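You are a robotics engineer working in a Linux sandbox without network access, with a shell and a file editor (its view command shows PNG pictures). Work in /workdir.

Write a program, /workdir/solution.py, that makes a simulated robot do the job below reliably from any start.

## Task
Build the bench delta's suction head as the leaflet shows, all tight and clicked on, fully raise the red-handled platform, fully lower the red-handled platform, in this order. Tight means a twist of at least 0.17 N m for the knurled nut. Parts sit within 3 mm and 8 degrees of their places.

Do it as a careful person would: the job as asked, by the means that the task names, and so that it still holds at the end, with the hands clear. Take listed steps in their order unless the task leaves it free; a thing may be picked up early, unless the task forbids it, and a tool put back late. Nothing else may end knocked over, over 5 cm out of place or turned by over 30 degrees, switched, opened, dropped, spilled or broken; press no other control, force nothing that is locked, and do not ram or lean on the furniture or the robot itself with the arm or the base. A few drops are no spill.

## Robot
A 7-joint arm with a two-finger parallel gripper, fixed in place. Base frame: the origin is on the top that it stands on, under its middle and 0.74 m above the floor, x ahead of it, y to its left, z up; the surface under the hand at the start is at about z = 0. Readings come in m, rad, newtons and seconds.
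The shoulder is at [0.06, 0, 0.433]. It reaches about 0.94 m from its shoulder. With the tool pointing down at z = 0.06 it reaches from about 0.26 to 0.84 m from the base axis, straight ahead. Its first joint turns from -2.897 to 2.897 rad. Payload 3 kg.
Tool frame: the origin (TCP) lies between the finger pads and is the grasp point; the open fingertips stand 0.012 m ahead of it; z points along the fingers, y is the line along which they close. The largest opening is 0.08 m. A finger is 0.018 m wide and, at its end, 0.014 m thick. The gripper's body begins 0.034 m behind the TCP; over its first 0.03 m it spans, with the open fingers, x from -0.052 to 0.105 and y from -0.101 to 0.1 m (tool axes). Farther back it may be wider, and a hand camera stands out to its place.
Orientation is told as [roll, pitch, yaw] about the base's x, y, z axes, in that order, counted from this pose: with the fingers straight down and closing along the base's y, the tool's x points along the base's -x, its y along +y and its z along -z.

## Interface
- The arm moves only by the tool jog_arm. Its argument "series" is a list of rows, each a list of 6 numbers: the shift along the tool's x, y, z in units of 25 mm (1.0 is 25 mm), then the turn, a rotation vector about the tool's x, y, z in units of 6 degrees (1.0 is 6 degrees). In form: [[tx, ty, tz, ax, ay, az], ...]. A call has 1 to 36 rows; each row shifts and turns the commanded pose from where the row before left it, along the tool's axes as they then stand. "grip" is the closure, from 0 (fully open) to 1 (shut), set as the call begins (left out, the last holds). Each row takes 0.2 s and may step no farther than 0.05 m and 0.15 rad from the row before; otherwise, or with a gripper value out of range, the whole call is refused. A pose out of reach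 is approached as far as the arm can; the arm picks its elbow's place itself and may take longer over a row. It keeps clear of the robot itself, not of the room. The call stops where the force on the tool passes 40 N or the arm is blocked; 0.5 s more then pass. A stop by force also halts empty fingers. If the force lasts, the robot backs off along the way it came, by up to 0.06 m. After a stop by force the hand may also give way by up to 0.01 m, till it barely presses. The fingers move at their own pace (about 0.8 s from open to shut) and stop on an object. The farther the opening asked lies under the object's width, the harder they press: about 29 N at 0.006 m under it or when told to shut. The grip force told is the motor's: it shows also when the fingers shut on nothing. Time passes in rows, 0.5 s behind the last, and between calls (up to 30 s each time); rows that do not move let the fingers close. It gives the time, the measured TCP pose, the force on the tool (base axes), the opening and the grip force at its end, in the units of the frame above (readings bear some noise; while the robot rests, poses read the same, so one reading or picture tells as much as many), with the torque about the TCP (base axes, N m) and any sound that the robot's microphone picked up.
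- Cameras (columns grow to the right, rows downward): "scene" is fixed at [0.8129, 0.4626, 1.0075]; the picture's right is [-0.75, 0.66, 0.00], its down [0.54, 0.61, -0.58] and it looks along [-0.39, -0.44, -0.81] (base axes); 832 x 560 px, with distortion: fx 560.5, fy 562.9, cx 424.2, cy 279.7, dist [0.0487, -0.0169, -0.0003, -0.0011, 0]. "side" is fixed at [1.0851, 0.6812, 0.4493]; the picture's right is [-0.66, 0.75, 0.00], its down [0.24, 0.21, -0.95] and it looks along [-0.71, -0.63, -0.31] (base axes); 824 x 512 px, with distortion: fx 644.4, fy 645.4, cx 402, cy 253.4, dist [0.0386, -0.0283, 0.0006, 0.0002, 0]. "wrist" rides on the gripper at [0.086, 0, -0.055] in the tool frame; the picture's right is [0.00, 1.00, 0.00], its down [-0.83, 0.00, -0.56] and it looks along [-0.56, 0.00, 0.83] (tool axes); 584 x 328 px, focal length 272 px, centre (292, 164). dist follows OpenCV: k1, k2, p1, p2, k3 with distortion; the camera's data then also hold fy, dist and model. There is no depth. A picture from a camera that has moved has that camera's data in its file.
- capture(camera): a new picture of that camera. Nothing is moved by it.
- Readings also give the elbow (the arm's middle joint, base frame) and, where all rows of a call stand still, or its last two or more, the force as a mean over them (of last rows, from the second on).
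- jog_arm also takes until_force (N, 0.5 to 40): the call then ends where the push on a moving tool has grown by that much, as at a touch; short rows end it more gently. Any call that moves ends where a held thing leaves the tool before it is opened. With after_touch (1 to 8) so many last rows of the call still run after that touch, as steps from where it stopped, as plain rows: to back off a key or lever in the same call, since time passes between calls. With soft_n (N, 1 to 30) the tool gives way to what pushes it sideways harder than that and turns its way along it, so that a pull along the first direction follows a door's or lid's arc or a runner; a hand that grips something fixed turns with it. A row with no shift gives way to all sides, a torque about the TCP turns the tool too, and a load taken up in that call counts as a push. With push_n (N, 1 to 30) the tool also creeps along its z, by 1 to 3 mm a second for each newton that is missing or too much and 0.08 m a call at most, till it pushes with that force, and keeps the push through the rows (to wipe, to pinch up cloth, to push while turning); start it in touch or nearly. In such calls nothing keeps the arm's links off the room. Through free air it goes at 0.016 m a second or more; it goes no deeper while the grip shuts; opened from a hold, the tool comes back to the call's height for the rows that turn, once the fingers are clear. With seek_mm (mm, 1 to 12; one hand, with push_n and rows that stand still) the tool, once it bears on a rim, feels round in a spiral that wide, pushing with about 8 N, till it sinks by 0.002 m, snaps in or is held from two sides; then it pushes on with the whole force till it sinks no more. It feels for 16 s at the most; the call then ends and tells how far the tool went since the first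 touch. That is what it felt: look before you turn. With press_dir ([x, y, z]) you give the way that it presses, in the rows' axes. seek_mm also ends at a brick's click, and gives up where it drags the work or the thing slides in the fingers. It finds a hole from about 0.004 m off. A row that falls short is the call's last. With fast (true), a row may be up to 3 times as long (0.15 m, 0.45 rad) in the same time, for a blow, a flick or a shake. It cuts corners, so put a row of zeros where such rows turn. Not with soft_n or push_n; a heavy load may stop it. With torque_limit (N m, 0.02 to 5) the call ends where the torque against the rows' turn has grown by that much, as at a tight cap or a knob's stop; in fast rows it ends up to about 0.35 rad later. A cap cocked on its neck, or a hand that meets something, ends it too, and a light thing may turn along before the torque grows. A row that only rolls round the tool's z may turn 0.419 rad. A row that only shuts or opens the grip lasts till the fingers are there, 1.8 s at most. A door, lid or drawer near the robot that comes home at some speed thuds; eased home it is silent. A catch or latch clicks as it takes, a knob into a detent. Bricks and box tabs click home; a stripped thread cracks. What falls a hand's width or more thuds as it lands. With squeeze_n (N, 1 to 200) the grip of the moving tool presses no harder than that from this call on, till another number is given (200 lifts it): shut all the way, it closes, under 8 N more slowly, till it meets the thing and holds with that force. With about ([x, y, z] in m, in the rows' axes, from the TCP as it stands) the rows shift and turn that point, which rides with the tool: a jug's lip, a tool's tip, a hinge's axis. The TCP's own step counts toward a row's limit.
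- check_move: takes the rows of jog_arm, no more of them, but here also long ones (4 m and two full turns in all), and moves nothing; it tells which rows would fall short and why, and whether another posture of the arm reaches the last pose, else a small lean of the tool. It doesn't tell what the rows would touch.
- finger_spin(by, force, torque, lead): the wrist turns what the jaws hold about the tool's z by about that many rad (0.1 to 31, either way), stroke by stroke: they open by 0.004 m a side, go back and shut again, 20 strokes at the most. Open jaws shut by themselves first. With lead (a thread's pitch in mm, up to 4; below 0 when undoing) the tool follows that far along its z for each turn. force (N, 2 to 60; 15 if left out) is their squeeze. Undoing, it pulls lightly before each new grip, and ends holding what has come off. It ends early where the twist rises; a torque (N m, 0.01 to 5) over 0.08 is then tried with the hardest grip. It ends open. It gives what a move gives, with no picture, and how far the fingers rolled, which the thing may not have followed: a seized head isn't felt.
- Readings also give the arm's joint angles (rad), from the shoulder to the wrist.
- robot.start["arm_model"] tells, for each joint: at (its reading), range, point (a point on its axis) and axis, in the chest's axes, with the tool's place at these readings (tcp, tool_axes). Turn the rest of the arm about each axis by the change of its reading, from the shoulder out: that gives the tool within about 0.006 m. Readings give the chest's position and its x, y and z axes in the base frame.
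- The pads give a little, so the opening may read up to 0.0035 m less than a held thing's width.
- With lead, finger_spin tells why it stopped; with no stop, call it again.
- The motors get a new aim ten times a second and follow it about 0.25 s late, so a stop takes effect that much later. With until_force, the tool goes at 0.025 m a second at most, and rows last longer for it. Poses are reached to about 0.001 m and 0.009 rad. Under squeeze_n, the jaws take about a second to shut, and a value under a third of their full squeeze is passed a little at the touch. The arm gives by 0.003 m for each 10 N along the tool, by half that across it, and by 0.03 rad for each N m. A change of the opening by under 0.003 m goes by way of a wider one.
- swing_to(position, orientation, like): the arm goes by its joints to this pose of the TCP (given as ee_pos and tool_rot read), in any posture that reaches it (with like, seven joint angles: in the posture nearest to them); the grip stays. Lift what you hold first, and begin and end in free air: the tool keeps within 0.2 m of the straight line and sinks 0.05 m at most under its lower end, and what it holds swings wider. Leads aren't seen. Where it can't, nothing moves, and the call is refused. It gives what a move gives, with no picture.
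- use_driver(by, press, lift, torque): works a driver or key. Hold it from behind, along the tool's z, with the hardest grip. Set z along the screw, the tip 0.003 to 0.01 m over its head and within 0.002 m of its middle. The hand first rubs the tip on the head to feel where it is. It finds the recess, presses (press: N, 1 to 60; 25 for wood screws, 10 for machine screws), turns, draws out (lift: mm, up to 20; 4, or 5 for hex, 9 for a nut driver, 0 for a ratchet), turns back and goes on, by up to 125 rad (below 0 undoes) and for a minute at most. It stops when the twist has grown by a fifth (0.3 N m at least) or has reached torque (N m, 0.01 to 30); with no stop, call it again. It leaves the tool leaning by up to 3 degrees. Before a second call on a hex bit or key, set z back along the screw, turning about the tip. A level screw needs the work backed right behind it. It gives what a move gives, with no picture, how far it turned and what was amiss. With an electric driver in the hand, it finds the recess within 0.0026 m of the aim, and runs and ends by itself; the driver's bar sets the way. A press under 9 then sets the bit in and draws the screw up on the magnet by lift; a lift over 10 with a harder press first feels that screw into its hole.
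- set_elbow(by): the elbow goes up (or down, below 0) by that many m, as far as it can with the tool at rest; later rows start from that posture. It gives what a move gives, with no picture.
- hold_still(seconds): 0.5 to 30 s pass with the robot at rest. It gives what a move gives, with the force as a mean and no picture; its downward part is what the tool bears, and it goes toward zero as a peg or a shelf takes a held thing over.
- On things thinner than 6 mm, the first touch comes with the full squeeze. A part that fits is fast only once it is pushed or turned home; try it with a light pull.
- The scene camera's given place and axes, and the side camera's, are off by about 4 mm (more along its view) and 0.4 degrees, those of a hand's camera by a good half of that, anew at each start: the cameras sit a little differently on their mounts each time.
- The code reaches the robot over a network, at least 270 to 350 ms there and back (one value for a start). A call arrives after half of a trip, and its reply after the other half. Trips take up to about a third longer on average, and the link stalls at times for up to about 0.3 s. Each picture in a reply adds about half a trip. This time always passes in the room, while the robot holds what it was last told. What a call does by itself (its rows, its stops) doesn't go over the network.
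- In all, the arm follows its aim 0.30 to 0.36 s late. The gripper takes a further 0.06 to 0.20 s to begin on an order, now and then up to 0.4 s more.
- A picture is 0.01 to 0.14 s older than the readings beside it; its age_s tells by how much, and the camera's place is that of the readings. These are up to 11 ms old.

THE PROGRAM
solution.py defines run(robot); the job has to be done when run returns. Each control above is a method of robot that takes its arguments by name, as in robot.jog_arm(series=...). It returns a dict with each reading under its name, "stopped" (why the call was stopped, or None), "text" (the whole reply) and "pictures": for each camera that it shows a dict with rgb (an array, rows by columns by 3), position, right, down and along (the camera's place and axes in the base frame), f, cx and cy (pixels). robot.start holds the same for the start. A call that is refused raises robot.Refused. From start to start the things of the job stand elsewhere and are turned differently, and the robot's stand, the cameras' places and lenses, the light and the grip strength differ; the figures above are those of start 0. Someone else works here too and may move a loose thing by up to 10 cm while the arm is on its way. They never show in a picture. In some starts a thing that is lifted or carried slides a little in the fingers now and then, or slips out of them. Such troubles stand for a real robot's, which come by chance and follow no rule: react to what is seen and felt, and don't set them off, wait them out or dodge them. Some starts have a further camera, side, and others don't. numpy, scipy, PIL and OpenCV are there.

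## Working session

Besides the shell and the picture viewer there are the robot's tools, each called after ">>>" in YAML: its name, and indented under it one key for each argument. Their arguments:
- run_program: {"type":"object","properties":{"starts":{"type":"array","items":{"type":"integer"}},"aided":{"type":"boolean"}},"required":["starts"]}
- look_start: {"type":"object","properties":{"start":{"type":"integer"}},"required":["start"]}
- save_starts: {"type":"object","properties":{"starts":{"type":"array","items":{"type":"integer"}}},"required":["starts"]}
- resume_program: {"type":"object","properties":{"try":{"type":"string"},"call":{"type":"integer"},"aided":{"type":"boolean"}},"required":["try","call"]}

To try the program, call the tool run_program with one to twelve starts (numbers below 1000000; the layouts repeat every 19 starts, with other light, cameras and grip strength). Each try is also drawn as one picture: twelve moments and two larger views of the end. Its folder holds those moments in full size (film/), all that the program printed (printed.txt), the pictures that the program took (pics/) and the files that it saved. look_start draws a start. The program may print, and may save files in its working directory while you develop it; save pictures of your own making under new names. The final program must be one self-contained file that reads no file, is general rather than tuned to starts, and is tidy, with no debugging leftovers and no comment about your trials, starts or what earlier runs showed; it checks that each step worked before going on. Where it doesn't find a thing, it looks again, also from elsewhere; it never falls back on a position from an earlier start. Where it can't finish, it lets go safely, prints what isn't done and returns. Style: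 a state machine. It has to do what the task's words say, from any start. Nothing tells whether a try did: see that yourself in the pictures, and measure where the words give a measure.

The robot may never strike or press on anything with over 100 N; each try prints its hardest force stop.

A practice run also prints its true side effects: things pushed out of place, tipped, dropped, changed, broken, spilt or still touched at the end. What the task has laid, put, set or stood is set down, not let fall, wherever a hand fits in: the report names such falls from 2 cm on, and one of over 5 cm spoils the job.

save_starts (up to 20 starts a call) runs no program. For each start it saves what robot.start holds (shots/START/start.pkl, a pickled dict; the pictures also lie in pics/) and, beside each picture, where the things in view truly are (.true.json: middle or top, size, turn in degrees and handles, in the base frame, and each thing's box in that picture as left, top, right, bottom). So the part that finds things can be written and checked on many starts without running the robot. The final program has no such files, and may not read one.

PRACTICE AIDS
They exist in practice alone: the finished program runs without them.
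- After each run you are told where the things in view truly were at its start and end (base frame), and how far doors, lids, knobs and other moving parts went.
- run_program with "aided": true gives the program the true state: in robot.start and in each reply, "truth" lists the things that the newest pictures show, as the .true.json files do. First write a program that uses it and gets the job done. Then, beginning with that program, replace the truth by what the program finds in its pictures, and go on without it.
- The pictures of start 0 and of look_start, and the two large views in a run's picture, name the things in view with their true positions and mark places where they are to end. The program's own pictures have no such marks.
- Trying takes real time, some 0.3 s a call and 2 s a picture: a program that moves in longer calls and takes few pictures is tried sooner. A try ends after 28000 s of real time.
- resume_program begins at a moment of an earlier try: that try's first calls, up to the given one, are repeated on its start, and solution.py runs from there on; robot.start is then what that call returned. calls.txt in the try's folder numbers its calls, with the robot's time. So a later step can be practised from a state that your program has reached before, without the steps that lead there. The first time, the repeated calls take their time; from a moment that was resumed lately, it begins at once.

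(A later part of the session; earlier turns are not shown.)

```bash
cd /workdir && cat src/c_vision.py src/g_finding.py src/h_parts.py
```

```text
from b_shapes import *  #dev

# -------------------------------------------------------------------- vision

CAMERA_IN_TOOL = vec(0.086, 0.0, -0.055)
CAMERA_LOOK = vec(-0.562, 0.0, 0.827)


def box_corners(x, y, z):
    return np.array([[a, b, c] for a in x for b in y for c in z], float)


def finger_corners(gap, side):
    """Corners of a fingertip and of the shank behind it, in the tool frame."""
    g = gap / 2
    tip = box_corners((-0.0095, 0.0095), (g - 0.0005, g + 0.0145), (-0.013, 0.0125))
    shank = np.vstack([box_corners((-0.010, 0.010), (g + 0.004, g + 0.018), (-0.010,)),
                       box_corners((-0.012, 0.012), (g + 0.008, g + 0.030), (-0.036,))])
    return tip * vec(1, side, 1), shank * vec(1, side, 1)


def tones(rgb):
    """Brightness, blue over red, and green over both, on a log scale."""
    return np.log(rgb + 8) @ np.array([[1 / 3, -1, -0.5], [1 / 3, 0, 1], [1 / 3, 1, -0.5]], np.float32)


def colour_cast(rgb):
    """The tones of grey in a picture that shows much of the room."""
    tone = tones(cv2.GaussianBlur(rgb, (0, 0), 1.2)).reshape(-1, 3)
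    grey = np.abs(tone[:, 1] - np.percentile(tone[:, 1], 20)) < 0.1
    return np.median(tone[grey], axis=0) * vec(0, 1, 1)


def is_table(tone):
    return (np.abs(tone[..., 1] - 0.44) < 0.22) & (np.abs(tone[..., 2]) < 0.08)


def coloured(kind, tone):
    """Where the tones are those of this kind of part."""
    light, blue, green = np.moveaxis(tone, -1, 0)
    grey = (np.abs(blue) < 0.2) & (np.abs(green) < 0.08)
    return {"gasket": (blue < -0.6) & (np.abs(green) < 0.13),
            "manifold": (blue > 0.2) & (green > 0.14),
            "ejector": (blue > 0.33) & (green < -0.045) | (blue > 0.7) & (green < 0.05),
            "filter": (blue < -0.35) & (green > 0.13),
            "nut": grey & (light > -0.6),
            "cup": grey & (light < -0.6),
            "grey": grey}.get(kind, grey & (light > 0))


class View:
    """One picture with its camera. Wrist pictures share one mount correction (shift, turn, zoom).

    Less cast, its tones are zero for a grey that is as bright as the table.
    """

    def __init__(self, picture, mount=None, tool=None, gap=0.0, cast=None):
        self.rgb = np.asarray(picture["rgb"], np.float32)
        self.cast = colour_cast(self.rgb) if cast is None else cast
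        tone = tones(self.rgb[::4, ::4]) - self.cast
        table = is_table(tone)
        self.cast = self.cast + vec(np.median(tone[table if table.sum() > 50 else ...][..., 0]), 0, 0)
        self.size = np.array(self.rgb.shape[1::-1])
        u, _, v = np.linalg.svd(np.column_stack([picture[k] for k in ("right", "down", "along")]))
        self.given = Pose(picture["position"], u @ v)
        self.focal = vec(picture["f"], picture.get("fy") or picture["f"])
        self.centre = vec(picture["cx"], picture["cy"]) - 0.5
        dist = picture.get("dist")
        self.dist = np.zeros(5) if dist is None else np.array(dist, float)
        self.mount = np.zeros(7) if mount is None else mount
        self.tool = tool
        self.clear = np.zeros(self.rgb.shape[:2], np.uint8)
        self.clear[3:-3, 3:-3] = 1
        if tool is not None:
            self.clear = self.clear_of([tool.world(piece) for side in (-1, 1) for piece in finger_corners(gap, side)])
        self.fields = {}

    def camera(self, mount=None):
        mount = self.mount if mount is None else mount
        return self.given @ Pose(mount[:3], turn(mount[3:6]))

    @property
    def eye(self):
        return self.camera().p

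    def project(self, points, mount=None):
        mount = self.mount if mount is None else mount
        q = self.camera(mount).local(points)
        xy = np.clip(q[..., :2] / np.maximum(q[..., 2:], 1e-4), -50, 50)
        if self.dist.any():
            k1, k2, p1, p2, k3 = self.dist
            x, y = xy[..., 0], xy[..., 1]
            r2 = np.minimum(x * x + y * y, 1.6)
            radial = 1 + r2 * (k1 + r2 * (k2 + r2 * k3))
            xy = np.stack([x * radial + 2 * p1 * x * y + p2 * (r2 + 2 * x * x),
                           y * radial + 2 * p2 * x * y + p1 * (r2 + 2 * y * y)], axis=-1)
        return xy * self.focal * (1 + mount[6]) + self.centre

    def on_level(self, pixels, z):
        """Where the rays through these pixels meet the height z."""
        xy = (np.asarray(pixels, float) - self.centre) / (self.focal * (1 + self.mount[6]))
        xy = cv2.undistortPoints(xy.reshape(-1, 1, 2), np.eye(3), self.dist).reshape(xy.shape)
        camera = self.camera()
        rays = np.concatenate([xy, np.ones_like(xy[..., :1])], axis=-1) @ camera.R.T
        return camera.p + rays * (z - camera.p[2]) / np.minimum(rays[..., 2:], -1e-3)

    def scale(self, point):
        """Pixels for each metre at this point."""
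        return self.focal[0] / max(self.camera().local(point)[2], 0.02)

    def clear_of(self, bodies):
        """The pixels that neither the fingers nor these bodies hide."""
        clear = self.clear.copy()
        for points in bodies:
            hull = cv2.convexHull(np.round(self.project(points)).astype(np.int32))
            cv2.fillConvexPoly(clear, hull, 0)
            cv2.polylines(clear, [hull], True, 0, 2)
        return clear

    def without(self, bodies):
        """The same picture, with what these bodies hide left out."""
        view = copy.copy(self)
        view.clear, view.fields = self.clear_of(bodies), {}
        return view

    def pick(self, image, pixels):
        index = np.clip(np.round(pixels).astype(int), 0, self.size - 1)
        return image[index[..., 1], index[..., 0]]

    def shows(self, pixels):
        return self.pick(self.clear, pixels) > 0

    def colours(self, pixels):
        grid = pixels.reshape(-1, pixels.shape[-2], 2).astype(np.float32)
        values = cv2.remap(self.rgb, grid, None, cv2.INTER_LINEAR, borderMode=cv2.BORDER_REPLICATE)
        return values.reshape(pixels.shape[:-1] + (3,))

    def tones_at(self, points):
        """The tones that the picture has at a grid of points, and which of them it shows."""
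        pixels = self.project(points)
        return tones(self.colours(pixels)) - self.cast, self.shows(pixels)

    def field(self, blur):
        """Edge directions as doubled-angle vectors, about unit length on a clear edge."""
        if not self.fields:
            tone = np.log(cv2.GaussianBlur(self.rgb, (0, 0), 0.7) + 25)
            gx = cv2.Scharr(tone, cv2.CV_32F, 1, 0) / 32
            gy = cv2.Scharr(tone, cv2.CV_32F, 0, 1) / 32
            xx, yy, xy = (gx * gx).mean(axis=2), (gy * gy).mean(axis=2), (gx * gy).mean(axis=2)
            self.fields[0] = (np.dstack([xx - yy, 2 * xy]) / (xx + yy + 0.025 ** 2)[..., None]
                              * self.clear[..., None])
        if blur not in self.fields:
            self.fields[blur] = cv2.GaussianBlur(self.fields[0], (0, 0), blur)
        return self.fields[blur]

    def trace(self, shape, pose):
        """The shape's visible edges: points in its own frame, their pixels and the normals there."""
        points, tangents = shape.outline(pose.local(self.eye))
        pixels = self.project(pose.world(points))
        along = unit(self.project(pose.world(points + 1e-4 * tangents)) - pixels)
        return points, pixels, along[:, ::-1] * vec(-1, 1)

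    def agreement(self, pixels, normals, blur=0):
        """How well the picture's edges run along these points, from -1 to 1 for each."""
        doubled = np.stack([normals[..., 0] ** 2 - normals[..., 1] ** 2,
                            2 * normals[..., 0] * normals[..., 1]], axis=-1)
        return np.sum(self.pick(self.field(blur), pixels) * doubled, axis=-1)

    def edges_near(self, pixels, normals, window):
        """Offsets along the normals to the best edge within the window, and a weight for each."""
        s = np.arange(-window - 1.5, window + 1.51, 0.25)
        line = pixels[:, None] + s[:, None] * normals[:, None]
        aside = (normals[:, ::-1] * vec(-1, 1))[:, None]
        profile = (self.colours(line - aside) + self.colours(line) + self.colours(line + aside)) / 3
        slope = np.linalg.norm(profile[:, 6:] - profile[:, :-6], axis=2)
        s = s[3:-3]
        peak = np.zeros_like(slope, bool)
        peak[:, 1:-1] = (slope[:, 1:-1] >= slope[:, :-2]) & (slope[:, 1:-1] >= slope[:, 2:])
        level = profile.mean(axis=(1, 2))[:, None] + 25
        merit = peak * np.sqrt(slope / level) * np.exp(-0.5 * (s / window) ** 2)
        best = merit.argmax(axis=1)
        height = slope[np.arange(len(best)), best][:, None]
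        crest = np.clip(slope - 0.65 * height, 0, None) * (np.abs(s - s[best][:, None]) < 1.3)
        offsets = (crest * s).sum(axis=1) / (crest.sum(axis=1) + 1e-9)
        contrast = (height / level)[:, 0] * (merit.max(axis=1) > 0)
        found = pixels + offsets[:, None] * normals
        weights = (contrast ** 2 / (contrast ** 2 + 0.1 ** 2) * self.shows(pixels) * self.shows(found)
                   * (self.agreement(found, normals) > 0))
        return offsets, weights


def support(shape, pose, views):
    """The share of the shape's edges that the pictures bear out, and the share that is in view."""
    hits, shown = [], []
    for view in views:
        _, pixels, normals = view.trace(shape, pose)
        offsets, weights = view.edges_near(pixels, normals, 1.5)
        found = pixels + offsets[:, None] * normals
        hits.append(np.clip(view.agreement(found, normals) * 1.5, 0, 1) * np.exp(-(offsets / 1.2) ** 2)
                    * (weights > 0))
        shown.append(view.shows(pixels))
    hits, shown = np.concatenate(hits), np.concatenate(shown)
    return hits.sum() / max(shown.sum(), 0.4 * len(shown)), shown.mean()


def fit(shape, start, views, spread, windows, axes=np.eye(3), mount_spread=None):
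    """Moves a pose till the shape's edges lie on those of the pictures.

    spread tells how far it may be off in shift and turn along axes. With mount_spread the
    wrist camera's mount correction is fitted as well, in place.
    """
    mount = views[0].mount
    spread = np.concatenate([spread, np.zeros(7) if mount_spread is None else mount_spread])
    free = np.flatnonzero(spread > 0)
    x = np.concatenate([np.zeros(6), mount])

    def placed(x):
        return Pose(start.p + axes @ x[:3], turn(axes @ x[3:6]) @ start.R)

    for window in windows:
        traces = []
        for view in views:
            points, pixels, normals = view.trace(shape, placed(x))
            offsets, weights = view.edges_near(pixels, normals, window)
            traces.append((points, pixels + offsets[:, None] * normals, normals, weights))
        weights = np.concatenate([trace[3] for trace in traces])

        def misses(x):
            pose, trial = placed(x), None if mount_spread is None else x[6:]
            return np.concatenate([np.sum((view.project(pose.world(points), trial) - found) * normals, axis=1)
                                   for view, (points, found, normals, _) in zip(views, traces)])

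        miss = misses(x)
        slopes = np.column_stack([(misses(x + 1e-3 * spread * (np.arange(13) == i)) - miss) / 1e-3
                                  for i in free])
        now, step = x[free] / spread[free], np.zeros(len(free))
        for softness in (0.6, 0.4, 0.25, 0.25):
            w = weights / (1 + ((miss + slopes @ step) / (softness * window)) ** 2)
            step = -np.linalg.solve(slopes.T @ (slopes * w[:, None]) + np.eye(len(free)),
                                    slopes.T @ (w * miss) + now)
        x[free] += step * spread[free]
        if mount_spread is not None:
            mount[:] = x[6:]
    return placed(x)


def slide(shape, pose, view, reach, blur=1.0):
    """The best level shift of the pose within reach, as (score, pose)."""
    _, pixels, normals = view.trace(shape, pose)
    scale = view.scale(pose.p)
    stride = max(1.0, 1.5 * blur)
    s = np.arange(-np.ceil(reach * scale / stride), np.ceil(reach * scale / stride) + 1) * stride
    shifts = np.stack(np.meshgrid(s, s), axis=-1).reshape(-1, 1, 2)
    scores = view.agreement(pixels + shifts, normals, blur).mean(axis=1)
    best = scores.argmax()
    return scores[best], Pose(view.on_level(view.project(pose.p) + shifts[best, 0], pose.p[2]), pose.R)
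from f_arm import *  #dev

# -------------------------------------------------------- finding the fixtures

HANDLE = vec(0.096, 0.0, 0.004)     # its middle, in the platform's frame
LEVEL = [1, 1, 0, 0, 0, 1]          # what stands on the table only slides and turns


def blobs(mask, smallest=1):
    """The connected parts of a mask, each as its (column, row) pixels."""
    count, labels, stats, _ = cv2.connectedComponentsWithStats(mask.astype(np.uint8))
    return [np.argwhere(labels == i)[:, ::-1] for i in range(1, count) if stats[i, 4] >= smallest]


def find_platform(views):
    """The platform's pose from its red handle and its six edges, or None."""
    shape, found = Platform(), []
    for view in views:
        tone = tones(cv2.GaussianBlur(view.rgb, (0, 0), 1.0)) - view.cast
        red = (tone[..., 1] < -0.5) & (tone[..., 2] < -0.15) & (view.clear > 0)
        for blob in blobs(red, 30):
            handle = view.on_level(blob.mean(axis=0), PLATFORM_HEIGHT + 0.008)
            if flat(handle) > 1.0 or not 0.012 < np.sqrt(len(blob)) / view.scale(handle) < 0.05:
                continue
            handle[2] = PLATFORM_HEIGHT
            tries = [slide(shape, Pose(handle - HANDLE[0] * heading(a), turn_z(a)), view, 0.012, 2.0)
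                     for a in np.radians(np.arange(0, 360, 6))]
            for _, pose in sorted(tries, key=lambda item: -item[0])[:3]:
                pose = fit(shape, pose, [view], vec(0.01, 0.01, 0, 0, 0, 0.1), (5, 3, 2))
                share, shown = support(shape, pose, [view])
                found.append((share * shown * min(1.0, view.scale(pose.p) / 900), share, pose))
    _, share, pose = max(found, key=lambda item: item[0], default=(0, 0, None))
    return pose if share > 0.35 else None


def find_leaflet(views, plan, on_table):
    """The pose of the leaflet, a pale board that stands within the table's outline, or None."""
    shape, across = Leaflet(), np.linspace(-0.9, 0.9, 7)
    places = plan.grid()[::3, ::3][on_table[::3, ::3]]
    base = shape.face(vec(-0.7, 0.7), 0.6)
    paper = shape.face(across, vec(0.08, 0.36, 0.64, 0.92)[:, None])
    foot = shape.face(across, 0.0) + vec(0.025, 0, 0)
    rim = np.vstack([shape.face(vec(-1.2, 1.2)[:, None], vec(0.25, 0.5, 0.75)), shape.face(across, 1.13)])
    points, yaws = np.vstack([paper, foot, rim]), np.radians(np.arange(0, 360, 10))
    scores = np.array([-1e3 * ~plan.at(on_table, places[:, None] + base @ turn_z(yaw).T).all(axis=1) for yaw in yaws])
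    for view in views:
        tone = tones(view.rgb) - view.cast
        table = is_table(tone)
        pale = (tone[..., 0] > 0.2) & ~table
        pale = cv2.blur(cv2.morphologyEx(np.float32(pale), cv2.MORPH_CLOSE, disc(7)), (7, 7))
        for i, yaw in enumerate(yaws):
            pixels = view.project(places[:, None] + points @ turn_z(yaw).T)
            white, blue = view.pick(pale, pixels), view.pick(table, pixels)
            merit = np.hstack([(white - 0.5 - blue)[:, :len(paper)], (0.5 * blue - white)[:, len(paper):]])
            scores[i] += (merit * view.shows(pixels)).sum(axis=1)
    found = []
    for i, k in zip(*np.unravel_index(np.argsort(-scores, axis=None)[:6], scores.shape)):
        pose = fit(shape, Pose(places[k], turn_z(yaws[i])), views, vec(0.02, 0.02, 0, 0, 0, 0.1), (14, 10, 7, 4))
        shares = [support(shape, fit(shape, pose, [view], 0.01 * np.array(LEVEL), (4, 2)), [view]) for view in views]
        found.append((sum((share - 0.25) * shown for share, shown in shares), pose))
    merit, pose = max(found, key=lambda item: item[0])
    return pose if merit > 0.1 else None
from g_finding import *  #dev

# --------------------------------------------------------- finding the parts

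FACE_AREAS = {"gasket": 38e-4, "manifold": 42e-4, "ejector": 6.5e-4, "filter": 3e-4,
              "nut": 4.8e-4, "muffler": 2.6e-4, "cup": 7.5e-4}
PALE = ("nut", "muffler", "pedestal")
PEG_HEIGHT = 0.0155
LOOSE_HEIGHT = 0.042        # nothing that lies loose on the table is taller


class Part:
    """A part on the table, with the close pictures that show it."""

    def __init__(self, kind, pose, views):
        self.kind, self.shape, self.pose, self.views = kind, SHAPES[kind], pose, views

    @property
    def upright(self):
        return self.pose.tilt < (0.35 if is_star(self.kind) else 0.01)


def is_star(kind):
    return isinstance(SHAPES[kind], Star)


def opened(mask, kernel):
    return cv2.morphologyEx(np.uint8(mask), cv2.MORPH_OPEN, kernel) > 0


def closed(mask, kernel):
    return cv2.morphologyEx(np.uint8(mask), cv2.MORPH_CLOSE, kernel) > 0


def median_tones(tone, size):
    return cv2.medianBlur(np.uint8(np.clip(128 + 64 * tone, 0, 255)), size // 2 * 2 + 1) / 64 - 2


def sightings(view, patch, shown):
    """The patches of colour that may be parts, each as (doubt, kind, place)."""
    grid = patch.grid(0.012)
    tone = view.tones_at(grid)[0]
    odd = np.linalg.norm(tone - median_tones(tone, int(0.07 / patch.cell)), axis=-1) > 0.17
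    rough = np.abs(tone - median_tones(tone, int(0.014 / patch.cell)))[..., 0]
    inner = cv2.erode(np.uint8(shown), disc(1)) > 0
    smallest = disc(0.005 / patch.cell)
    found = []
    for kind, area in FACE_AREAS.items():
        mask = coloured(kind, tone) & shown & (odd | (kind not in PALE + ("cup",)))
        for blob in blobs(opened(closed(mask, smallest), smallest)):
            cells = blob[:, 1], blob[:, 0]
            doubt = abs(np.log(len(blob) * patch.cell ** 2 / area))
            if doubt > 1.2:
                continue
            if kind in PALE:
                light, middle = tone[cells][:, 0], np.argsort(flat(blob - blob.mean(axis=0)))
                dull = np.median(light) < 0.35
                if dull and (kind == "muffler" or np.percentile(rough[cells][middle[:len(blob) // 2]], 70) < 0.04):
                    continue
                pierced = np.median(light) - light[middle[:9]].mean() > 0.15
                doubt += 0.5 * dull + 0.7 * (not dull and pierced != (kind == "nut"))
            found.append((doubt + (not inner[cells].all()), kind, grid[cells].mean(axis=0)))
    return found


def relief(tone, own, cell):
    """Heights for a picture laid onto the table: bare table, mat, peg or something taller.

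    The cells marked own belong to a part that is left out; they take the height of the ground nearby.
    """
    table = is_table(tone) & ~coloured("ejector", tone)
    light = (tone - median_tones(tone, int(0.07 / cell)))[..., 0]
    flat_grey = (np.abs(tone[..., 2]) < 0.08) & (np.abs(tone[..., 1] - 0.1) < 0.3) & (light < 0.25) & (light > -0.6)
    mat = opened(~table & flat_grey, disc(0.004 / cell))
    mat = closed(cv2.dilate(np.uint8(mat), disc(1)), disc(0.016 / cell))
    height = np.where(mat, MAT_HEIGHT, 0.0)
    for blob in blobs(opened(~table & ~flat_grey & ~own, np.ones((2, 2), np.uint8))):
        small = len(blob) * cell ** 2 < 1e-4
        height[blob[:, 1], blob[:, 0]] = PEG_HEIGHT if small else LOOSE_HEIGHT - 0.004
    return np.maximum(height, PEG_HEIGHT * cv2.dilate(np.uint8(height == PEG_HEIGHT), disc(1)))


def colour_share(kind, pose, views):
    """The share of the part's bulk that has its colour in the pictures."""
    points = pose.world(SHAPES[kind].hull() * 0.8)
    shares = [view.tones_at(points) for view in views]
    return np.mean([coloured(kind, tone)[shown].mean() for tone, shown in shares if shown.any()] or [0.0])


def open_end_signs(pose, views):
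    """How much speaks for the muffler's open end being at the pose's foot: its hole, and the groove near it."""
    signs = 0.0
    for view in views:
        eye = pose.local(view.eye)

        def light(radius, z, span):
            return view.tones_at(pose.world(ring(radius, z, 12, start=bearing(eye) - span / 2, span=span)[0]))[0][:, 0].mean()

        if unit(eye)[2] < -0.35:
            signs += 3 * (light(0.006, -0.0107, 2 * np.pi) - light(0.002, -0.0107, 2 * np.pi) - 0.06)
        if flat(unit(eye)) > 0.45:
            side = np.array([light(0.0078, z, 1.4) for z in np.arange(-0.005, 0.0011, 0.0004)])
            signs += np.max((side[:-6] + side[6:]) / 2 - side[3:-3])
    return signs


def merit(kind, pose, views):
    """How well the pictures bear out that such a part lies there, from 0 to 1."""
    return support(SHAPES[kind], pose, views)[0] * min(1.0, 0.3 + colour_share(kind, pose, views))


def settle(kind, pose, views):
    """Fits a part as it can rest on the table: on one end, or else leaning or lying."""
    shape = SHAPES[kind]
    pose = fit(shape, pose, views, vec(0.003, 0.003, 0.003, 0.2, 0.2, 0.1 * is_star(kind)), (4, 3, 2, 1.5))
    if kind == "muffler":
        pose = max(pose, pose @ END_OVER_END, key=lambda option: open_end_signs(option, views))
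    elif kind not in ("nut", "cup") and pose.axis[2] < 0:
        pose = pose @ END_OVER_END
    if np.sin(pose.tilt) > (0.07 if is_star(kind) else 0.25):
        return pose
    level = turn_onto(pose.axis, UP * np.sign(pose.axis[2])) @ pose.R
    spread = vec(0.003, 0.003, 0.003, 0, 0, 0.05 * is_star(kind))
    return fit(shape, Pose(pose.p, level), views, spread, (2, 1.5))


def locate(kind, place, views):
    """Tries every stance of a part near a place; gives the fitted poses with their merits, the best first."""
    shape, first = SHAPES[kind], views[0]
    tries = []
    for R in shape.stances:
        rest = shape.rest_height(angle_between(R[:, 2], UP))
        start = Pose(first.on_level(first.project(place), rest + 0.004), R)
        pixel = first.project(slide(shape, start, first, 0.009)[1].p)
        poses = [Pose(first.on_level(pixel, rest + base), R) for base in shape.BASES]
        scores = [sum(view.agreement(*view.trace(shape, pose)[1:], 1.0).mean() for view in views) for pose in poses]
        tries.append((max(scores), poses[np.argmax(scores)]))
    starts = [pose for _, pose in tries[:2] * (not is_star(kind)) + sorted(tries, key=lambda item: -item[0])[:5]]
    found = []
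    for pose in (settle(kind, start, views) for start in starts):
        lift = pose.p[2] - shape.rest_height(pose.tilt)
        if -0.005 < lift < shape.BASES[-1] + 0.004:
            found.append((merit(kind, pose, views), pose))
    return sorted(found, key=lambda item: -item[0])
```

```bash
cd /workdir && cat src/i_bench.py src/j_looking.py
```

```text
from h_parts import *  #dev

# --------------------------------------------------------------------- bench

STAND = box_corners((-0.205, 0.153), (-0.14, 0.218), (0.105,))
COLUMN = ring(0.095, 0.5, 16, (0.06, 0.0))[0]
HANDLE_BLOCK = box_corners((0.06, 0.116), (-0.009, 0.009), (0.018,))
SEATS = {"gasket": 0.0, "manifold": 0.005, "ejector": 0.017, "filter": 0.017,
         "nut": 0.031, "muffler": 0.049, "cup": 0.049}      # heights of the parts' feet over the platform


def seat_of(kind, stud):
    """The pose of a mounted part in the platform's frame."""
    return Pose(Platform.studs[stud] + UP * (SEATS[kind] + SHAPES[kind].height / 2), turn_z(STUD_ANGLES[0]))


class Bench:
    """What is known of the table and of the things on it."""

    def __init__(self):
        self.plan = Terrain(np.zeros(3), 1.1, 0.01)
        self.blue = np.zeros(self.plan.height.shape, bool)
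        self.platform = None
        self.outline = Platform()
        self.leaflet = None
        self.surveyed = False
        self.overviews = []     # pictures of the table from above, the newest first
        self.mounted = []       # shape and pose of each part on the platform, in its frame
        self.sighted = []       # doubt, kind and place of what may be a loose part
        self.ruled_out = []     # kind and place of what turned out to be none

    def note_table(self, view):
        tone, shown = view.tones_at(self.plan.grid())
        self.blue |= cv2.morphologyEx(np.uint8(is_table(tone) & shown), cv2.MORPH_OPEN, disc(1)) > 0

    @property
    def on_table(self):
        """The cells of the plan within the table's outline."""
        cells = max(blobs(self.blue), key=len, default=np.zeros((1, 2), int))
        return self.plan.footprint(self.plan.grid()[cells[:, 1], cells[:, 0]])

    def open_ground(self, view, grid):
        """Which points of a grid on the table the picture shows, and not too flatly."""
        bodies = [np.vstack([STAND, STAND * vec(1, 1, 0)]), np.vstack([COLUMN * vec(1, 1, 0.5), COLUMN * vec(1, 1, 0.2)])]
        if self.platform is not None:
            top = np.vstack([ring(0.072, STUD_LENGTH, 12)[0], HANDLE_BLOCK])
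            bodies.append(self.platform.world(np.vstack([ring(0.124, -0.138, 6)[0], ring(0.124, -0.118, 6)[0], top])))
        if self.leaflet is not None:
            board = Leaflet().face(vec(-1.04, 1.04), vec(0, 1)[:, None])
            bodies.append(self.leaflet.world(np.vstack([board + vec(0.01, 0, 0), board[:2] - vec(Leaflet.BASE, 0, 0)])))
        in_front = [points for points in bodies if (view.camera().local(points)[:, 2] > 0.01).all()]
        shown = view.pick(view.clear_of(in_front), view.project(grid)) > 0
        return shown & (flat(grid - view.eye) < 1.1 * view.eye[2])

    def note_parts(self, view):
        """Enters and returns what a picture shows of loose parts."""
        patch = Terrain(view.eye, 1.1 * view.eye[2], 0.002)
        on_table = cv2.dilate(np.uint8(self.on_table), disc(1))
        fresh = [(doubt + flat(place - view.eye), kind, place)
                 for doubt, kind, place in sightings(view, patch, self.open_ground(view, patch.grid(0.012)))
                 if self.plan.at(on_table, place)
                 and not any(kind == other and flat(place - there) < 0.012 for other, there in self.ruled_out)]
        kept = []
        for doubt, kind, place in sorted(fresh + self.sighted, key=lambda item: item[0]):
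            if not any(kind == other and flat(place - there) < 0.9 * SHAPES[kind].radius + 0.005 for _, other, there in kept):
                kept.append((doubt, kind, place))
        self.sighted = kept
        return fresh

    def forget(self, place, radius):
        self.sighted = [item for item in self.sighted if flat(item[2] - place) > radius]

    def rule_out(self, kind, place):
        self.ruled_out.append((kind, place))
        self.sighted = [item for item in self.sighted if item[1] != kind or flat(item[2] - place) > 0.012]

    def stud_top(self, stud):
        return self.platform.world(Platform.studs[stud] + UP * STUD_LENGTH)

    def enter(self, kind, stud):
        """Notes that a part now sits on a stud."""
        self.mounted.append((SHAPES[kind], seat_of(kind, stud)))
        self.outline.covered[... if is_star(kind) else stud] = SEATS[kind] + SHAPES[kind].height

    def terrain(self, centre=np.zeros(3), half=1.1, cell=0.008, floor=LOOSE_HEIGHT, handle=True):
        """Heights of the fixtures and of what is mounted, over a level floor."""
        terrain = Terrain(centre, half, cell)
        terrain.height += floor if self.surveyed else Leaflet.LENGTH
        for points in (STAND, COLUMN, ring(0.015, 1.5, 16, POST[:2])[0]):
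            terrain.add(points)
        if self.leaflet is not None:
            for along in np.linspace(0.1, 1.0, 10):
                edge = Leaflet().face(vec(-1.04, 1.04), along) + vec(0.025, 0, 0)
                back = edge * vec(0, 1, 1) - vec(Leaflet.BASE + 0.01, 0, 0)
                terrain.add(self.leaflet.world(np.vstack([edge, back])))
        if self.platform is not None:
            pieces = [ring(0.124, -0.118, 6)[0], ring(0.098, -0.063, 18)[0], ring(0.071, 0, 6, start=np.pi / 6)[0]]
            pieces += [box_corners((0, out), (-0.026, 0.026), (top,)) @ turn_z(a).T
                       for a in STUD_ANGLES for out, top in ((0.13, -0.078), (0.105, -0.048), (0.085, -0.018))]
            pieces += [ring(STUD_RADIUS, STUD_LENGTH, 8, stud[:2])[0] for stud in Platform.studs]
            pieces += [HANDLE_BLOCK] * handle
            pieces += [pose.world(shape.hull()) for shape, pose in self.mounted]
            for points in pieces:
                terrain.add(self.platform.world(points))
        return terrain

    @property
    def level(self):
        """The height of the table, as the arm's readings have it."""
        return self.platform.p[2] - PLATFORM_HEIGHT

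    def ground(self, centre, views, part=None):
        """A fine map of the heights round a place on the table, without the part that is to be taken."""
        terrain = self.terrain(centre, 0.2, 0.002, floor=0.0)
        grid = terrain.grid(0.009)
        height = np.full(grid.shape[:2], LOOSE_HEIGHT, np.float32)
        for view in reversed(views):
            shown = self.open_ground(view, grid)
            own = np.zeros_like(shown)
            if part is not None:
                for piece in part.shape.pieces():
                    own |= terrain.footprint(view.on_level(view.project(part.pose.world(piece)), 0.009))
                own = cv2.dilate(np.uint8(own), disc(1)) > 0
            height[shown] = relief(view.tones_at(grid)[0], own, terrain.cell)[shown]
        terrain.height = np.maximum(terrain.height, height) + np.float32(self.level)
        for doubt, kind, place in self.sighted:
            if kind == "nut" and doubt < 1.0 and flat(place - centre) > 0.018:
                terrain.add(ring(0.011, 0.024, 8, place[:2])[0])
        return terrain

    def free_spots(self, near, shoulder):
        """Places on the bare table with room all round, the best first."""
        grid, fixtures = self.plan.grid(), self.terrain(floor=0.0)
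        bare = self.blue & (fixtures.at(fixtures.height, grid) < 0.01)
        for doubt, _, place in self.sighted:
            bare &= (doubt > 1.0) | (flat(grid - place) > 0.02)
        room = cv2.distanceTransform(np.uint8(bare), cv2.DIST_L2, 3) * self.plan.cell
        spare = cv2.distanceTransform(np.uint8(bare | ~self.on_table), cv2.DIST_L2, 3) * self.plan.cell
        toward_post = unit((grid - shoulder)[..., :2]) @ unit((POST - shoulder)[:2])
        cost = (4 * np.maximum(0, toward_post - 0.6) + 10 * np.maximum(0, 0.12 - spare)
                + 10 * np.maximum(0, 0.07 - room) + 6 * np.maximum(0, np.abs(flat(grid - shoulder) - 0.47) - 0.1)
                + flat(grid - near) + 1e3 * (room < 0.03))
        if self.leaflet is not None:        # the wall is behind it
            cost += 10 * np.maximum(0, -0.02 - self.leaflet.local(grid)[..., 0])
        while cost.min() < 1e3:
            spot = grid.reshape(-1, 3)[cost.argmin()]
            cost += 1e3 * (flat(grid - spot) < 0.07)
            yield spot
from i_bench import *  #dev

# ------------------------------------------------------------------- looking

YAWS = np.radians(np.arange(0, 360, 15))


class Gone(Trouble):
    """A part is not where it was taken to be."""


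class PlatformLost(Trouble):
    """The platform is not where it was."""


def facing(pose):
    """The yaw of a tool pose, as tool_axes takes it."""
    return bearing(np.cross(pose.R[:, 1], UP))


class Scout:
    """Takes the wrist camera to where it sees what is needed."""

    def __init__(self, arm, bench):
        self.arm, self.bench = arm, bench

    def look_at(self, point, distance, lean, unlike=(), apart=np.radians(70)):
        """A picture of the point, from a side that differs from those of the views in unlike."""
        arm, terrain = self.arm, self.bench.terrain()
        outward = bearing(point - arm.kin.shoulder)
        options = []
        for farther, other_lean in ((0, 0), (0.04, 0), (0, 0.35), (0.08, 0), (0.08, 0.6), (0.16, 0.3), (0.25, 0.7)):
            for yaw in YAWS[::2] + outward:
                tool = Pose(np.zeros(3), tool_axes(yaw, lean + other_lean))
                camera = tool @ WRIST_CAMERA
                tool = tool.shifted(point - (distance + farther) * camera.axis - camera.p)
                cost, q = arm.posture([tool], terrain)
                likeness = sum(max(0, 1 - abs(wrap(yaw - facing(view.tool))) / apart) for view in unlike)
                options.append((cost + 2 * likeness + 6 * farther + other_lean, q, tool))
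            if min(option[0] for option in options) < 1.3:
                break
        arm.take_up(options, terrain)
        return arm.look()

    def sweep(self, near, radius, height, least):
        """Pictures from above, one after the other, till the table round a place has been shown."""
        bench, plan = self.bench, self.bench.plan
        grid = plan.grid()
        reach = flat(grid - self.arm.kin.shoulder)
        todo = (reach < 0.9) & ~plan.footprint(STAND) & (flat(grid - near) < radius)
        if bench.platform is not None:
            todo &= flat(grid - bench.platform.p) > 0.13
        spots = (reach > 0.28) & (reach < 0.72)
        for _ in range(24):
            on_table = bench.on_table
            gain = cv2.filter2D(np.float32(todo & on_table), -1, np.float32(disc(0.5 * height / plan.cell)))
            gain *= spots & (cv2.erode(np.uint8(on_table), disc(0.15 / plan.cell)) > 0)
            if gain.max() < least:
                return
            spot = grid.reshape(-1, 3)[np.argmax(gain / (1 + flat(grid - self.arm.pose.p)))]
            spots &= flat(grid - spot) > 0.4 * height
            todo &= flat(grid - spot) > 0.3 * height
            try:
                view = self.look_at(spot, height, np.radians(-25))
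            except NoWay:
                continue
            bench.note_table(view)
            bench.overviews = [view] + bench.overviews[:11]
            shown = cv2.erode(np.uint8(bench.open_ground(view, grid)), disc(2)) > 0
            todo &= ~(shown & (flat(grid - view.eye) < 0.8 * height))
            yield view

    def calibrate(self):
        """Measures the platform from several sides, and with it how the wrist camera sits."""
        bench, views = self.bench, []
        for lean, distance in ((-25, 0.2), (0, 0.2), (-20, 0.17), (15, 0.2), (-25, 0.26)):
            view = self.look_at(bench.platform.p + UP * 0.02, distance, np.radians(lean), views[-3:])
            _, pose = slide(bench.outline, bench.platform, view, 0.015)
            bench.platform = fit(bench.outline, pose, [view], vec(0.005, 0.005, 0, 0, 0, 0.03), (5, 3))
            views.append(view)
        bench.platform = fit(bench.outline, bench.platform, views, vec(0.005, 0.005, 0.001, 0, 0, 0.03),
                             (10, 8, 6, 4, 3, 2, 1.5, 1.5),
                             mount_spread=vec(0.003, 0.003, 0.004, 0.005, 0.005, 0.005, 0.003))
        if support(bench.outline, bench.platform, views)[0] < 0.4:
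            raise PlatformLost("the close pictures don't bear out the platform's place")

    def check_platform(self, view):
        """Brings the platform's pose up to date with a close picture."""
        bench = self.bench
        view = view.without([bench.platform.world(pose.world(piece))
                             for shape, pose in bench.mounted if isinstance(shape, Lathe) for piece in shape.pieces()])
        poses = [fit(bench.outline, bench.platform, [view], vec(0.0005, 0.0005, 0, 0, 0, 0.005), (3, 2, 1.5)),
                 fit(bench.outline, slide(bench.outline, bench.platform, view, 0.008, 2.0)[1], [view],
                     vec(0.003, 0.003, 0, 0, 0, 0.05), (8, 5, 3, 2, 1.5))]
        shares = [support(bench.outline, pose, [view])[0] - 0.08 * i for i, pose in enumerate(poses)]
        note("platform", np.round(shares, 2), [np.round(bench.platform.local(pose.p)[:2] * 1000, 1) for pose in poses])  #dev
        if max(shares) < 0.3:
            raise PlatformLost("the platform is not where it was")
        bench.platform = poses[np.argmax(shares)]

    def over_seat(self, kind, stud, view):
        """How far a part that is on a stud stands over its seat."""
        seat = self.bench.platform @ seat_of(kind, stud)
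        spread = vec(0.0004, 0.0004, 0.001, 0, 0, 0)
        poses = [fit(SHAPES[kind], seat.shifted(UP * z), [view], spread, (2, 1.5)) for z in np.arange(0, 0.0121, 0.0015)]
        merits = [merit(kind, pose, [view]) for pose in poses]
        note("over seat", np.round(merits, 2), round((poses[np.argmax(merits)].p[2] - seat.p[2]) * 1000, 1))  #dev
        if max(merits) < 0.3:
            raise Gone(f"no {kind} is seen on the stud")
        return poses[np.argmax(merits)].p[2] - seat.p[2]

    def examine(self, kind, place):
        """Looks closely at what may be a part of this kind; gives the Part, or None."""
        views = []
        for distance, lean in ((0.22, -22), (0.16, 0), (0.16, -12), (0.15, 10)):
            views.insert(0, self.look_at(place, distance, np.radians(lean), views))
            near = [there for _, other, there in self.bench.note_parts(views[0])
                    if other == kind and flat(there - place) < SHAPES[kind].radius + 0.008]
            if len(views) == 1:
                place = min(near, key=lambda there: flat(there - place), default=place)
            found = locate(kind, place, views)
            note("examine", kind, len(views), [(round(m, 2), np.round(p.p, 4), round(np.degrees(p.tilt))) for m, p in found[:1]])  #dev
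            if not found or min(found[0][0], merit(kind, found[0][1], views[:1]) + 0.1) < 0.4:
                return None
            best, part = found[0][0], Part(kind, found[0][1], views)
            place = part.pose.p
            if len(views) > 1 and best > 0.7 and part.upright:
                break
        rivals = [other for other in PALE if kind in PALE and other != kind]
        if any(rating > best for other in rivals for rating, _ in locate(other, place, views)[:1]):
            return None
        return part if best > 0.45 else None
```

```bash
cd /workdir && cat src/k_handling.py
```

```text
from j_looking import *  #dev

# ------------------------------------------------------------------ handling

FINGERTIPS = {"gasket": -0.0005, "manifold": 0.0045, "ejector": 0.002, "filter": 0.002,
              "nut": 0.0035, "muffler": 0.004, "cup": 0.0045}      # their height over the part's foot
CLICKING = ("muffler", "cup")
EITHER_WAY_UP = ("filter", "ejector")
LEANS = np.radians(np.arange(-45, 31, 5))
THREAD_START = 0.038        # where the foot of a loose nut rests, over the platform
THREAD_PITCH = 1.25
NUT_TORQUE = 0.26
HANDLE_WIDTH = 0.016
STROKE = 0.06               # the platform's whole way up


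def grip_width(kind):
    return 2 * (Star.ARM_HALF_WIDTH if is_star(kind) else SHAPES[kind].radius)


def tip_depth(R):
    """How far the lowest corner of the fingertips lies under the TCP."""
    return 0.012 * abs(R[2, 2]) + 0.009 * abs(R[2, 0])


def setting_costs(kind, axis):
    """For each lean, how poorly a part ends that is set down with this axis in the tool frame.

    Near enough to upright it rights itself; failing that it had best lie on its side.
    """
    shape = SHAPES[kind]
    tilts = np.array([angle_between(tool_axes(0, lean) @ axis, UP) for lean in LEANS])
    if kind in EITHER_WAY_UP:
        tilts = np.minimum(tilts, np.pi - tilts)
    steady = 0.2 if is_star(kind) else 0.55 * np.arctan(shape.radii[0] / (0.55 * shape.height))
    return np.where(tilts < steady, tilts / steady, 4 + 3 * np.abs(tilts - np.pi / 2)) + 0.5 * LEANS ** 2


def grasps(part):
    """Tool poses that close on a part, each with a penalty."""
    shape, pose = part.shape, part.pose
    if is_star(part.kind):
        return [(4 * abs(lean), Pose(foot + UP * (FINGERTIPS[part.kind] + tip_depth(R)), R))
                for arm in STUD_ANGLES - STUD_ANGLES[0] for side in (0, np.pi) for lean in LEANS[1::2]
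                for R in [pose.R @ tool_axes(arm + side, lean)]
                for foot in [pose.world(0.027 * heading(arm) - UP * shape.height / 2)]]
    standing = np.sin(pose.tilt) < 0.01
    foot = pose.p + 0.2 * shape.height * pose.axis * vec(1, 1, 0) - UP * shape.rest_height(pose.tilt)
    foot += UP * (FINGERTIPS[part.kind] if standing else 0.0015)
    found = []
    for yaw in YAWS if standing else bearing(pose.axis) + vec(0, np.pi):
        for lean in LEANS[1::2] if part.upright else LEANS:
            R = tool_axes(yaw, lean)
            penalty = 4 * abs(lean) if part.upright else setting_costs(part.kind, pose.axis @ R).min() + 0.5 * lean ** 2
            found.append((penalty, Pose(foot + UP * tip_depth(R), R)))
    return found


class Hand:
    """Picks parts up, sets them down and mounts them, and works the platform's handle."""

    def __init__(self, arm, bench, scout):
        self.arm, self.bench, self.scout = arm, bench, scout
        self.kind = None        # of the part that was picked up last
        self.grasp = None       # its pose in the tool frame
        self.misses = []        # tool poses at which a grasp has failed

    @property
    def holding(self):
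        return len(self.arm.load) > 0

    def hold(self, kind, grasp):
        self.kind, self.grasp = kind, grasp
        self.arm.load = grasp.world(SHAPES[kind].hull()[::3])

    def release(self):
        self.arm.load = self.arm.load[:0]
        self.arm.grip(min(self.arm.gap + 0.012, 0.08))

    def past_load(self, view):
        """A view with the held part left out."""
        return view.without([(view.tool @ self.grasp).world(piece) for piece in SHAPES[self.kind].pieces()])

    # ---- taking

    def grasp_options(self, part):
        """The grasps that the ground and the arm allow, as take_up needs them."""
        arm, bench, width = self.arm, self.bench, grip_width(part.kind)
        ground, terrain = bench.ground(part.pose.p, part.views, part), bench.terrain()
        middle = np.sin(part.pose.tilt) > 0.25 and not is_star(part.kind)
        limit = part.pose.p[2] - 0.003 if middle else part.pose.p[2] + max(0.0, part.shape.height / 2 - 0.005)
        options, least = [], np.inf
        for penalty, tool in sorted(grasps(part), key=lambda item: item[0]):
            if penalty + 0.4 > least:
                break
            penalty += 2 * sum(flat(miss.p - tool.p) < 0.01 and abs(miss.R[:, 1] @ tool.R[:, 1]) > 0.85
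                               and miss.axis @ tool.axis > 0.99 for miss in self.misses)
            for spare, tight in ((0.012, 0.0), (0.007, 0.5)):
                gaps = (width, width + spare)
                lack = ground.lack(tool, gaps)
                if lack == 0 or tool.p[2] + lack - tip_depth(tool.R) < limit:
                    crowded = ground.lack(tool.shifted(UP * lack), gaps, 0.006) > 0.002
                    cost, q = arm.approach(tool.shifted(UP * lack), terrain, 0.05)
                    cost += penalty + tight + 0.4 * crowded + 80 * lack
                    options.append((cost, q, (tool.shifted(UP * lack), gaps[1])))
                    least = min(least, cost)
        return options

    def pick(self, part):
        arm, kind, width = self.arm, part.kind, grip_width(part.kind)
        tool, opening = arm.take_up(self.grasp_options(part), self.bench.terrain())
        arm.grip(opening)
        if arm.pose.p[2] - tool.p[2] > 0.06:
            arm.feel(tool.shifted(UP * 0.05), 6, 0.01)
        view = arm.look()
        pose = fit(part.shape, part.pose, [view], vec(0.002, 0.002, 0, 0, 0, 0.02 * is_star(kind)), (4, 3, 2, 1.5))
        note("hover", round(merit(kind, pose, [view]), 2), np.round((pose.p - part.pose.p) * 1000, 1), "lean", round(np.degrees(angle_between(tool.axis, -UP))), "opening", round(opening - width, 3), "tips", round(tool.p[2] - tip_depth(tool.R), 4))  #dev
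        if merit(kind, pose, [view]) < 0.3:
            self.bench.note_parts(view)
            raise Gone(f"the {kind} is no longer where it was")
        grasp = tool.inverse() @ part.pose
        tool = pose @ grasp.inverse()
        self.misses.append(tool)
        above = tool.shifted(UP * (part.shape.height + 0.004))
        if arm.feel(above) > 0.006:
            raise Trouble("the hand met something on its way down")
        arm.reach(above)
        if arm.feel(tool, 4, 0.003) > 0.003:
            raise Trouble("the fingers met something beside the part")
        if arm.stopped:
            arm.shift(UP * 0.001)
        grasp = grasp.shifted(-tool.local(arm.pose.p) * vec(1, 0, 1))
        arm.grip(0)
        if not -0.006 < arm.gap - width < 0.002:
            arm.grip(opening)
            raise Gone(f"the fingers did not close on the {kind}")
        self.misses.pop()
        self.hold(kind, grasp)
        self.bench.forget(part.pose.p, part.shape.radius)
        arm.shift(UP * 0.025, 0.006)

    def check_grasp(self, view):
        """Measures how the part sits in the fingers now."""
        shape, start = SHAPES[self.kind], view.tool @ self.grasp
        pivot, hinge = view.tool.world(UP * 0.007), view.tool.R[:, 1]
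        slid = [Pose(pivot + turn(hinge * angle) @ (start.p - pivot) - UP * drop, turn(hinge * angle) @ start.R)
                for drop in np.arange(-0.002, 0.011, 0.001) for angle in np.radians(np.arange(-24, 25, 3))]
        slid = max(slid, key=lambda pose: view.agreement(*view.trace(shape, pose)[1:], 1.0).mean())
        star = is_star(self.kind)
        poses = [fit(shape, start, [view], vec(0.0007, 0.0004, 0.0007, 0.005 * star, 0.01, 0.01 * star), (3, 2, 1.5), view.tool.R),
                 fit(shape, slid, [view], vec(0.001, 0.0004, 0.002, 0.01 * star, 0.05, 0.02 * star), (4, 3, 2, 1.5), view.tool.R)]
        shares = [support(shape, pose, [view])[0] - 0.08 * i for i, pose in enumerate(poses)]
        note("in hand", np.round(shares, 2), [(np.round(view.tool.R.T @ (pose.p - start.p) * 1000, 1), round(np.degrees(angle_between(pose.axis, start.axis)), 1)) for pose in poses])  #dev
        if max(shares) > 0.3:
            self.hold(self.kind, view.tool.inverse() @ poses[np.argmax(shares)])

    # ---- setting down

    def setting_options(self, spot, ground):
        arm, shape, terrain = self.arm, SHAPES[self.kind], self.bench.terrain()
        hull, costs = self.grasp.world(shape.hull()), setting_costs(self.kind, self.grasp.axis)
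        options = []
        for i in np.argsort(costs)[:3]:
            for yaw in YAWS:
                R = tool_axes(yaw, LEANS[i])
                tool = Pose(spot - R @ self.grasp.p * vec(1, 1, 0), R)
                tool.p[2] = self.bench.level + max(tip_depth(R), -(hull @ R[2]).min())
                lack = ground.lack(tool, (arm.gap, arm.gap + 0.012), 0.006)
                if lack < 0.004 and ground.clearance(tool.world(hull), 0.012).min() > -0.002:
                    cost, q = arm.approach(tool, terrain, 0.04)
                    options.append((cost + costs[i] + 80 * lack, q, tool))
        return options

    def set_down(self):
        """Sets the held part down on the bare table, as upright as it can; gives the place."""
        arm, bench = self.arm, self.bench
        for _, spot in zip(range(5), bench.free_spots(arm.pose.p, arm.kin.shoulder)):
            try:
                view = self.scout.look_at(spot, 0.26, np.radians(-22))
                self.check_grasp(view)
                ground = bench.ground(spot, [self.past_load(view)] + bench.overviews)
                tool = arm.take_up(self.setting_options(spot, ground), bench.terrain())
            except NoWay:
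                continue
            arm.feel(tool.shifted(UP * 0.008))
            left = arm.feel(tool.shifted(-UP * 0.004), 2.5, 0.001)
            note("set down", np.round(spot, 3), "left", round(left, 4), "lean", round(np.degrees(angle_between(tool.axis, -UP))), "tilt", round(np.degrees((tool @ self.grasp).tilt)))  #dev
            if left < 0.016:
                arm.shift(UP * 0.0007)
                place = (arm.pose @ self.grasp).p
                self.release()
                arm.shift(UP * 0.03, 0.006)
                return place
        raise NoWay("no free place to set the part down")

    # ---- mounting

    def over_stud(self, stud, yaw):
        """The tool's pose with the held part's foot on the stud's tip."""
        top = self.bench.stud_top(stud) + UP * SHAPES[self.kind].height / 2
        return Pose(top, self.bench.platform.R @ turn_z(yaw)) @ self.grasp.inverse()

    def mounting_options(self, stud, depth):
        arm, bench = self.arm, self.bench
        near, terrain = bench.terrain(bench.platform.p, 0.25, 0.002, floor=0.0), bench.terrain()
        gap = max(arm.gap, 0.02)
        options = []
        for yaw in STUD_ANGLES if is_star(self.kind) else YAWS:
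            home = self.over_stud(stud, yaw).shifted(-UP * depth)
            lack = near.lack(home, (gap, gap + 0.012))
            if lack <= (0.0 if self.kind in CLICKING else min(0.018, depth - 0.012)):
                cost, q = arm.approach(home.shifted(UP * lack), terrain, depth - lack + 0.018, 1.7 * (self.kind == "nut"))
                options.append((cost + 40 * lack, q, yaw))
        return options

    def seek(self, push):
        """Feels for the hole, and pushes the part on."""
        down = (-UP @ self.arm.pose.R).tolist()
        self.arm.call("jog_arm", series=[STILL] * 3, push_n=push, seek_mm=4, press_dir=down)

    def is_fast(self):
        """Tries the held part with a light pull."""
        return self.arm.feel(self.arm.aim.shifted(UP * 0.005), 3, 0.001) > 0.0025

    def mount(self, stud):
        """Puts the held part on its stud, and lets go only once it is well on."""
        arm, bench, kind = self.arm, self.bench, self.kind
        depth = STUD_LENGTH - (THREAD_START if kind == "nut" else SEATS[kind])
        yaw = arm.take_up(self.mounting_options(stud, depth), bench.terrain())
        view = arm.look()
        self.check_grasp(view)
        self.scout.check_platform(self.past_load(view))
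        top = self.over_stud(stud, yaw)
        near, gap = bench.terrain(bench.platform.p, 0.25, 0.002, floor=0.0), max(arm.gap, 0.02)
        lack = near.lack(top.shifted(-UP * depth), (gap, gap + 0.012))
        if lack > (0.002 if kind in CLICKING else 0.02):
            raise NoWay(f"the hand doesn't fit as it holds the {kind}")
        arm.reach(top.shifted(UP * 0.004))
        arm.clicked = False

        def home():
            note("  mount", "sunk", round((top.p[2] - arm.pose.p[2]) * 1000, 1), "of", round((depth - lack) * 1000, 1), "aside", np.round((arm.pose.p - top.p)[:2] * 1000, 1), arm.clicked, arm.reading["wrist_force"])  #dev
            return arm.clicked if kind in CLICKING else top.p[2] - arm.pose.p[2] > depth - max(lack + 0.002, 0.005)

        arm.feel(top.shifted(-UP * (depth + 0.003)), 6, 0.002)
        if not home():
            self.seek(12 if kind in CLICKING else 8)
        if not (home() or kind in CLICKING and arm.pose.p[2] < top.p[2] - 0.005 and self.is_fast()):
            arm.jog(Pose(vec(*arm.pose.p[:2], top.p[2] + 0.015), arm.pose.R), 0.004, until_force=15)
            raise Trouble(f"the {kind} did not go home on its stud")
        self.release()
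        arm.jog(Pose(vec(*arm.pose.p[:2], top.p[2] + 0.02), arm.pose.R), 0.008, until_force=6)

    def tighten(self, stud):
        """Spins a nut down its stud and tightens it."""
        arm, bench, opening = self.arm, self.bench, grip_width("nut") + 0.012
        terrain = bench.terrain()
        hover = bench.stud_top(stud) + UP * 0.027
        tools = [Pose(hover, tool_axes(yaw)) for yaw in np.append(facing(arm.pose), YAWS)]
        options = [(*arm.posture([tool, tool.shifted(-UP * 0.04)], terrain, 1.7), tool) for tool in tools]
        tool = arm.take_up(options, terrain)
        arm.grip(opening)
        arm.reach(tool)
        foot = SEATS["nut"] + self.scout.over_seat("nut", stud, arm.look())
        grip = tool.shifted(UP * (bench.platform.p[2] + foot + FINGERTIPS["nut"] + 0.0125 - hover[2]))
        if arm.feel(grip, 4, 0.003) > 0.003:
            raise Trouble("the fingers met something beside the nut")
        while arm.pose.p[2] > grip.p[2] - (foot - SEATS["nut"]) - 0.003:
            before = arm.pose.p[2]
            arm.call("finger_spin", by=float(np.clip(31 - 3000 * (grip.p[2] - before), 10, 31)), force=15,
                     torque=NUT_TORQUE, lead=THREAD_PITCH)
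            note("spin", {k: v for k, v in arm.reading.items() if k in ("stopped", "fingers rolled", "strokes", "ee_pos", "tool_rot", "heard")})  #dev
            if arm.stopped or arm.pose.p[2] > before - 0.0005:
                break
        tight = "torque asked for" in arm.stopped
        arm.grip(opening)
        arm.feel(Pose(vec(*arm.pose.p[:2], hover[2]), arm.pose.R), 6, 0.008)
        if not tight or self.scout.over_seat("nut", stud, arm.look()) > 0.0025:
            raise Trouble("the nut is not tight on its seat")

    # ---- the platform

    def take_handle(self):
        arm, bench = self.arm, self.bench
        self.scout.check_platform(self.scout.look_at(bench.platform.p + UP * 0.02, 0.22, np.radians(-20)))
        near, terrain = bench.terrain(bench.platform.p, 0.3, 0.002, floor=0.0, handle=False), bench.terrain()
        opening = HANDLE_WIDTH + 0.016
        options = []
        for yaw in (0, np.pi):
            for lean in LEANS[1::2]:
                tool = bench.platform @ Pose(HANDLE + vec(0.002, 0, 0.006), tool_axes(yaw, lean))
                if near.lack(tool, (HANDLE_WIDTH, opening), 0.004) == 0:
                    cost, q = arm.approach(tool, terrain, STROKE + 0.01)
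                    options.append((cost + abs(lean), q, tool))
        tool = arm.take_up(options, terrain)
        arm.grip(opening)
        arm.feel(tool.shifted(UP * 0.025))
        arm.reach(tool.shifted(UP * 0.025))
        if arm.feel(tool, 4, 0.003) > 0.003:
            raise Trouble("the fingers met something beside the handle")
        arm.grip(0)
        note("handle", arm.gap, np.round(tool.axis, 2), arm.reading["wrist_force"])  #dev
        if abs(arm.gap - HANDLE_WIDTH) > 0.005:
            arm.grip(opening)
            raise Trouble("the fingers did not close on the handle")

    def move_platform(self, way):
        """Takes the held handle up (1) or down (-1) to its stop; gives the TCP's height there."""
        arm = self.arm
        for force in (7, 10):
            if arm.feel(arm.aim.shifted(UP * way * (STROKE + 0.01)), force, 0.003) < 0.004:
                raise Trouble("the handle has left the fingers")
        return arm.pose.p[2]
```

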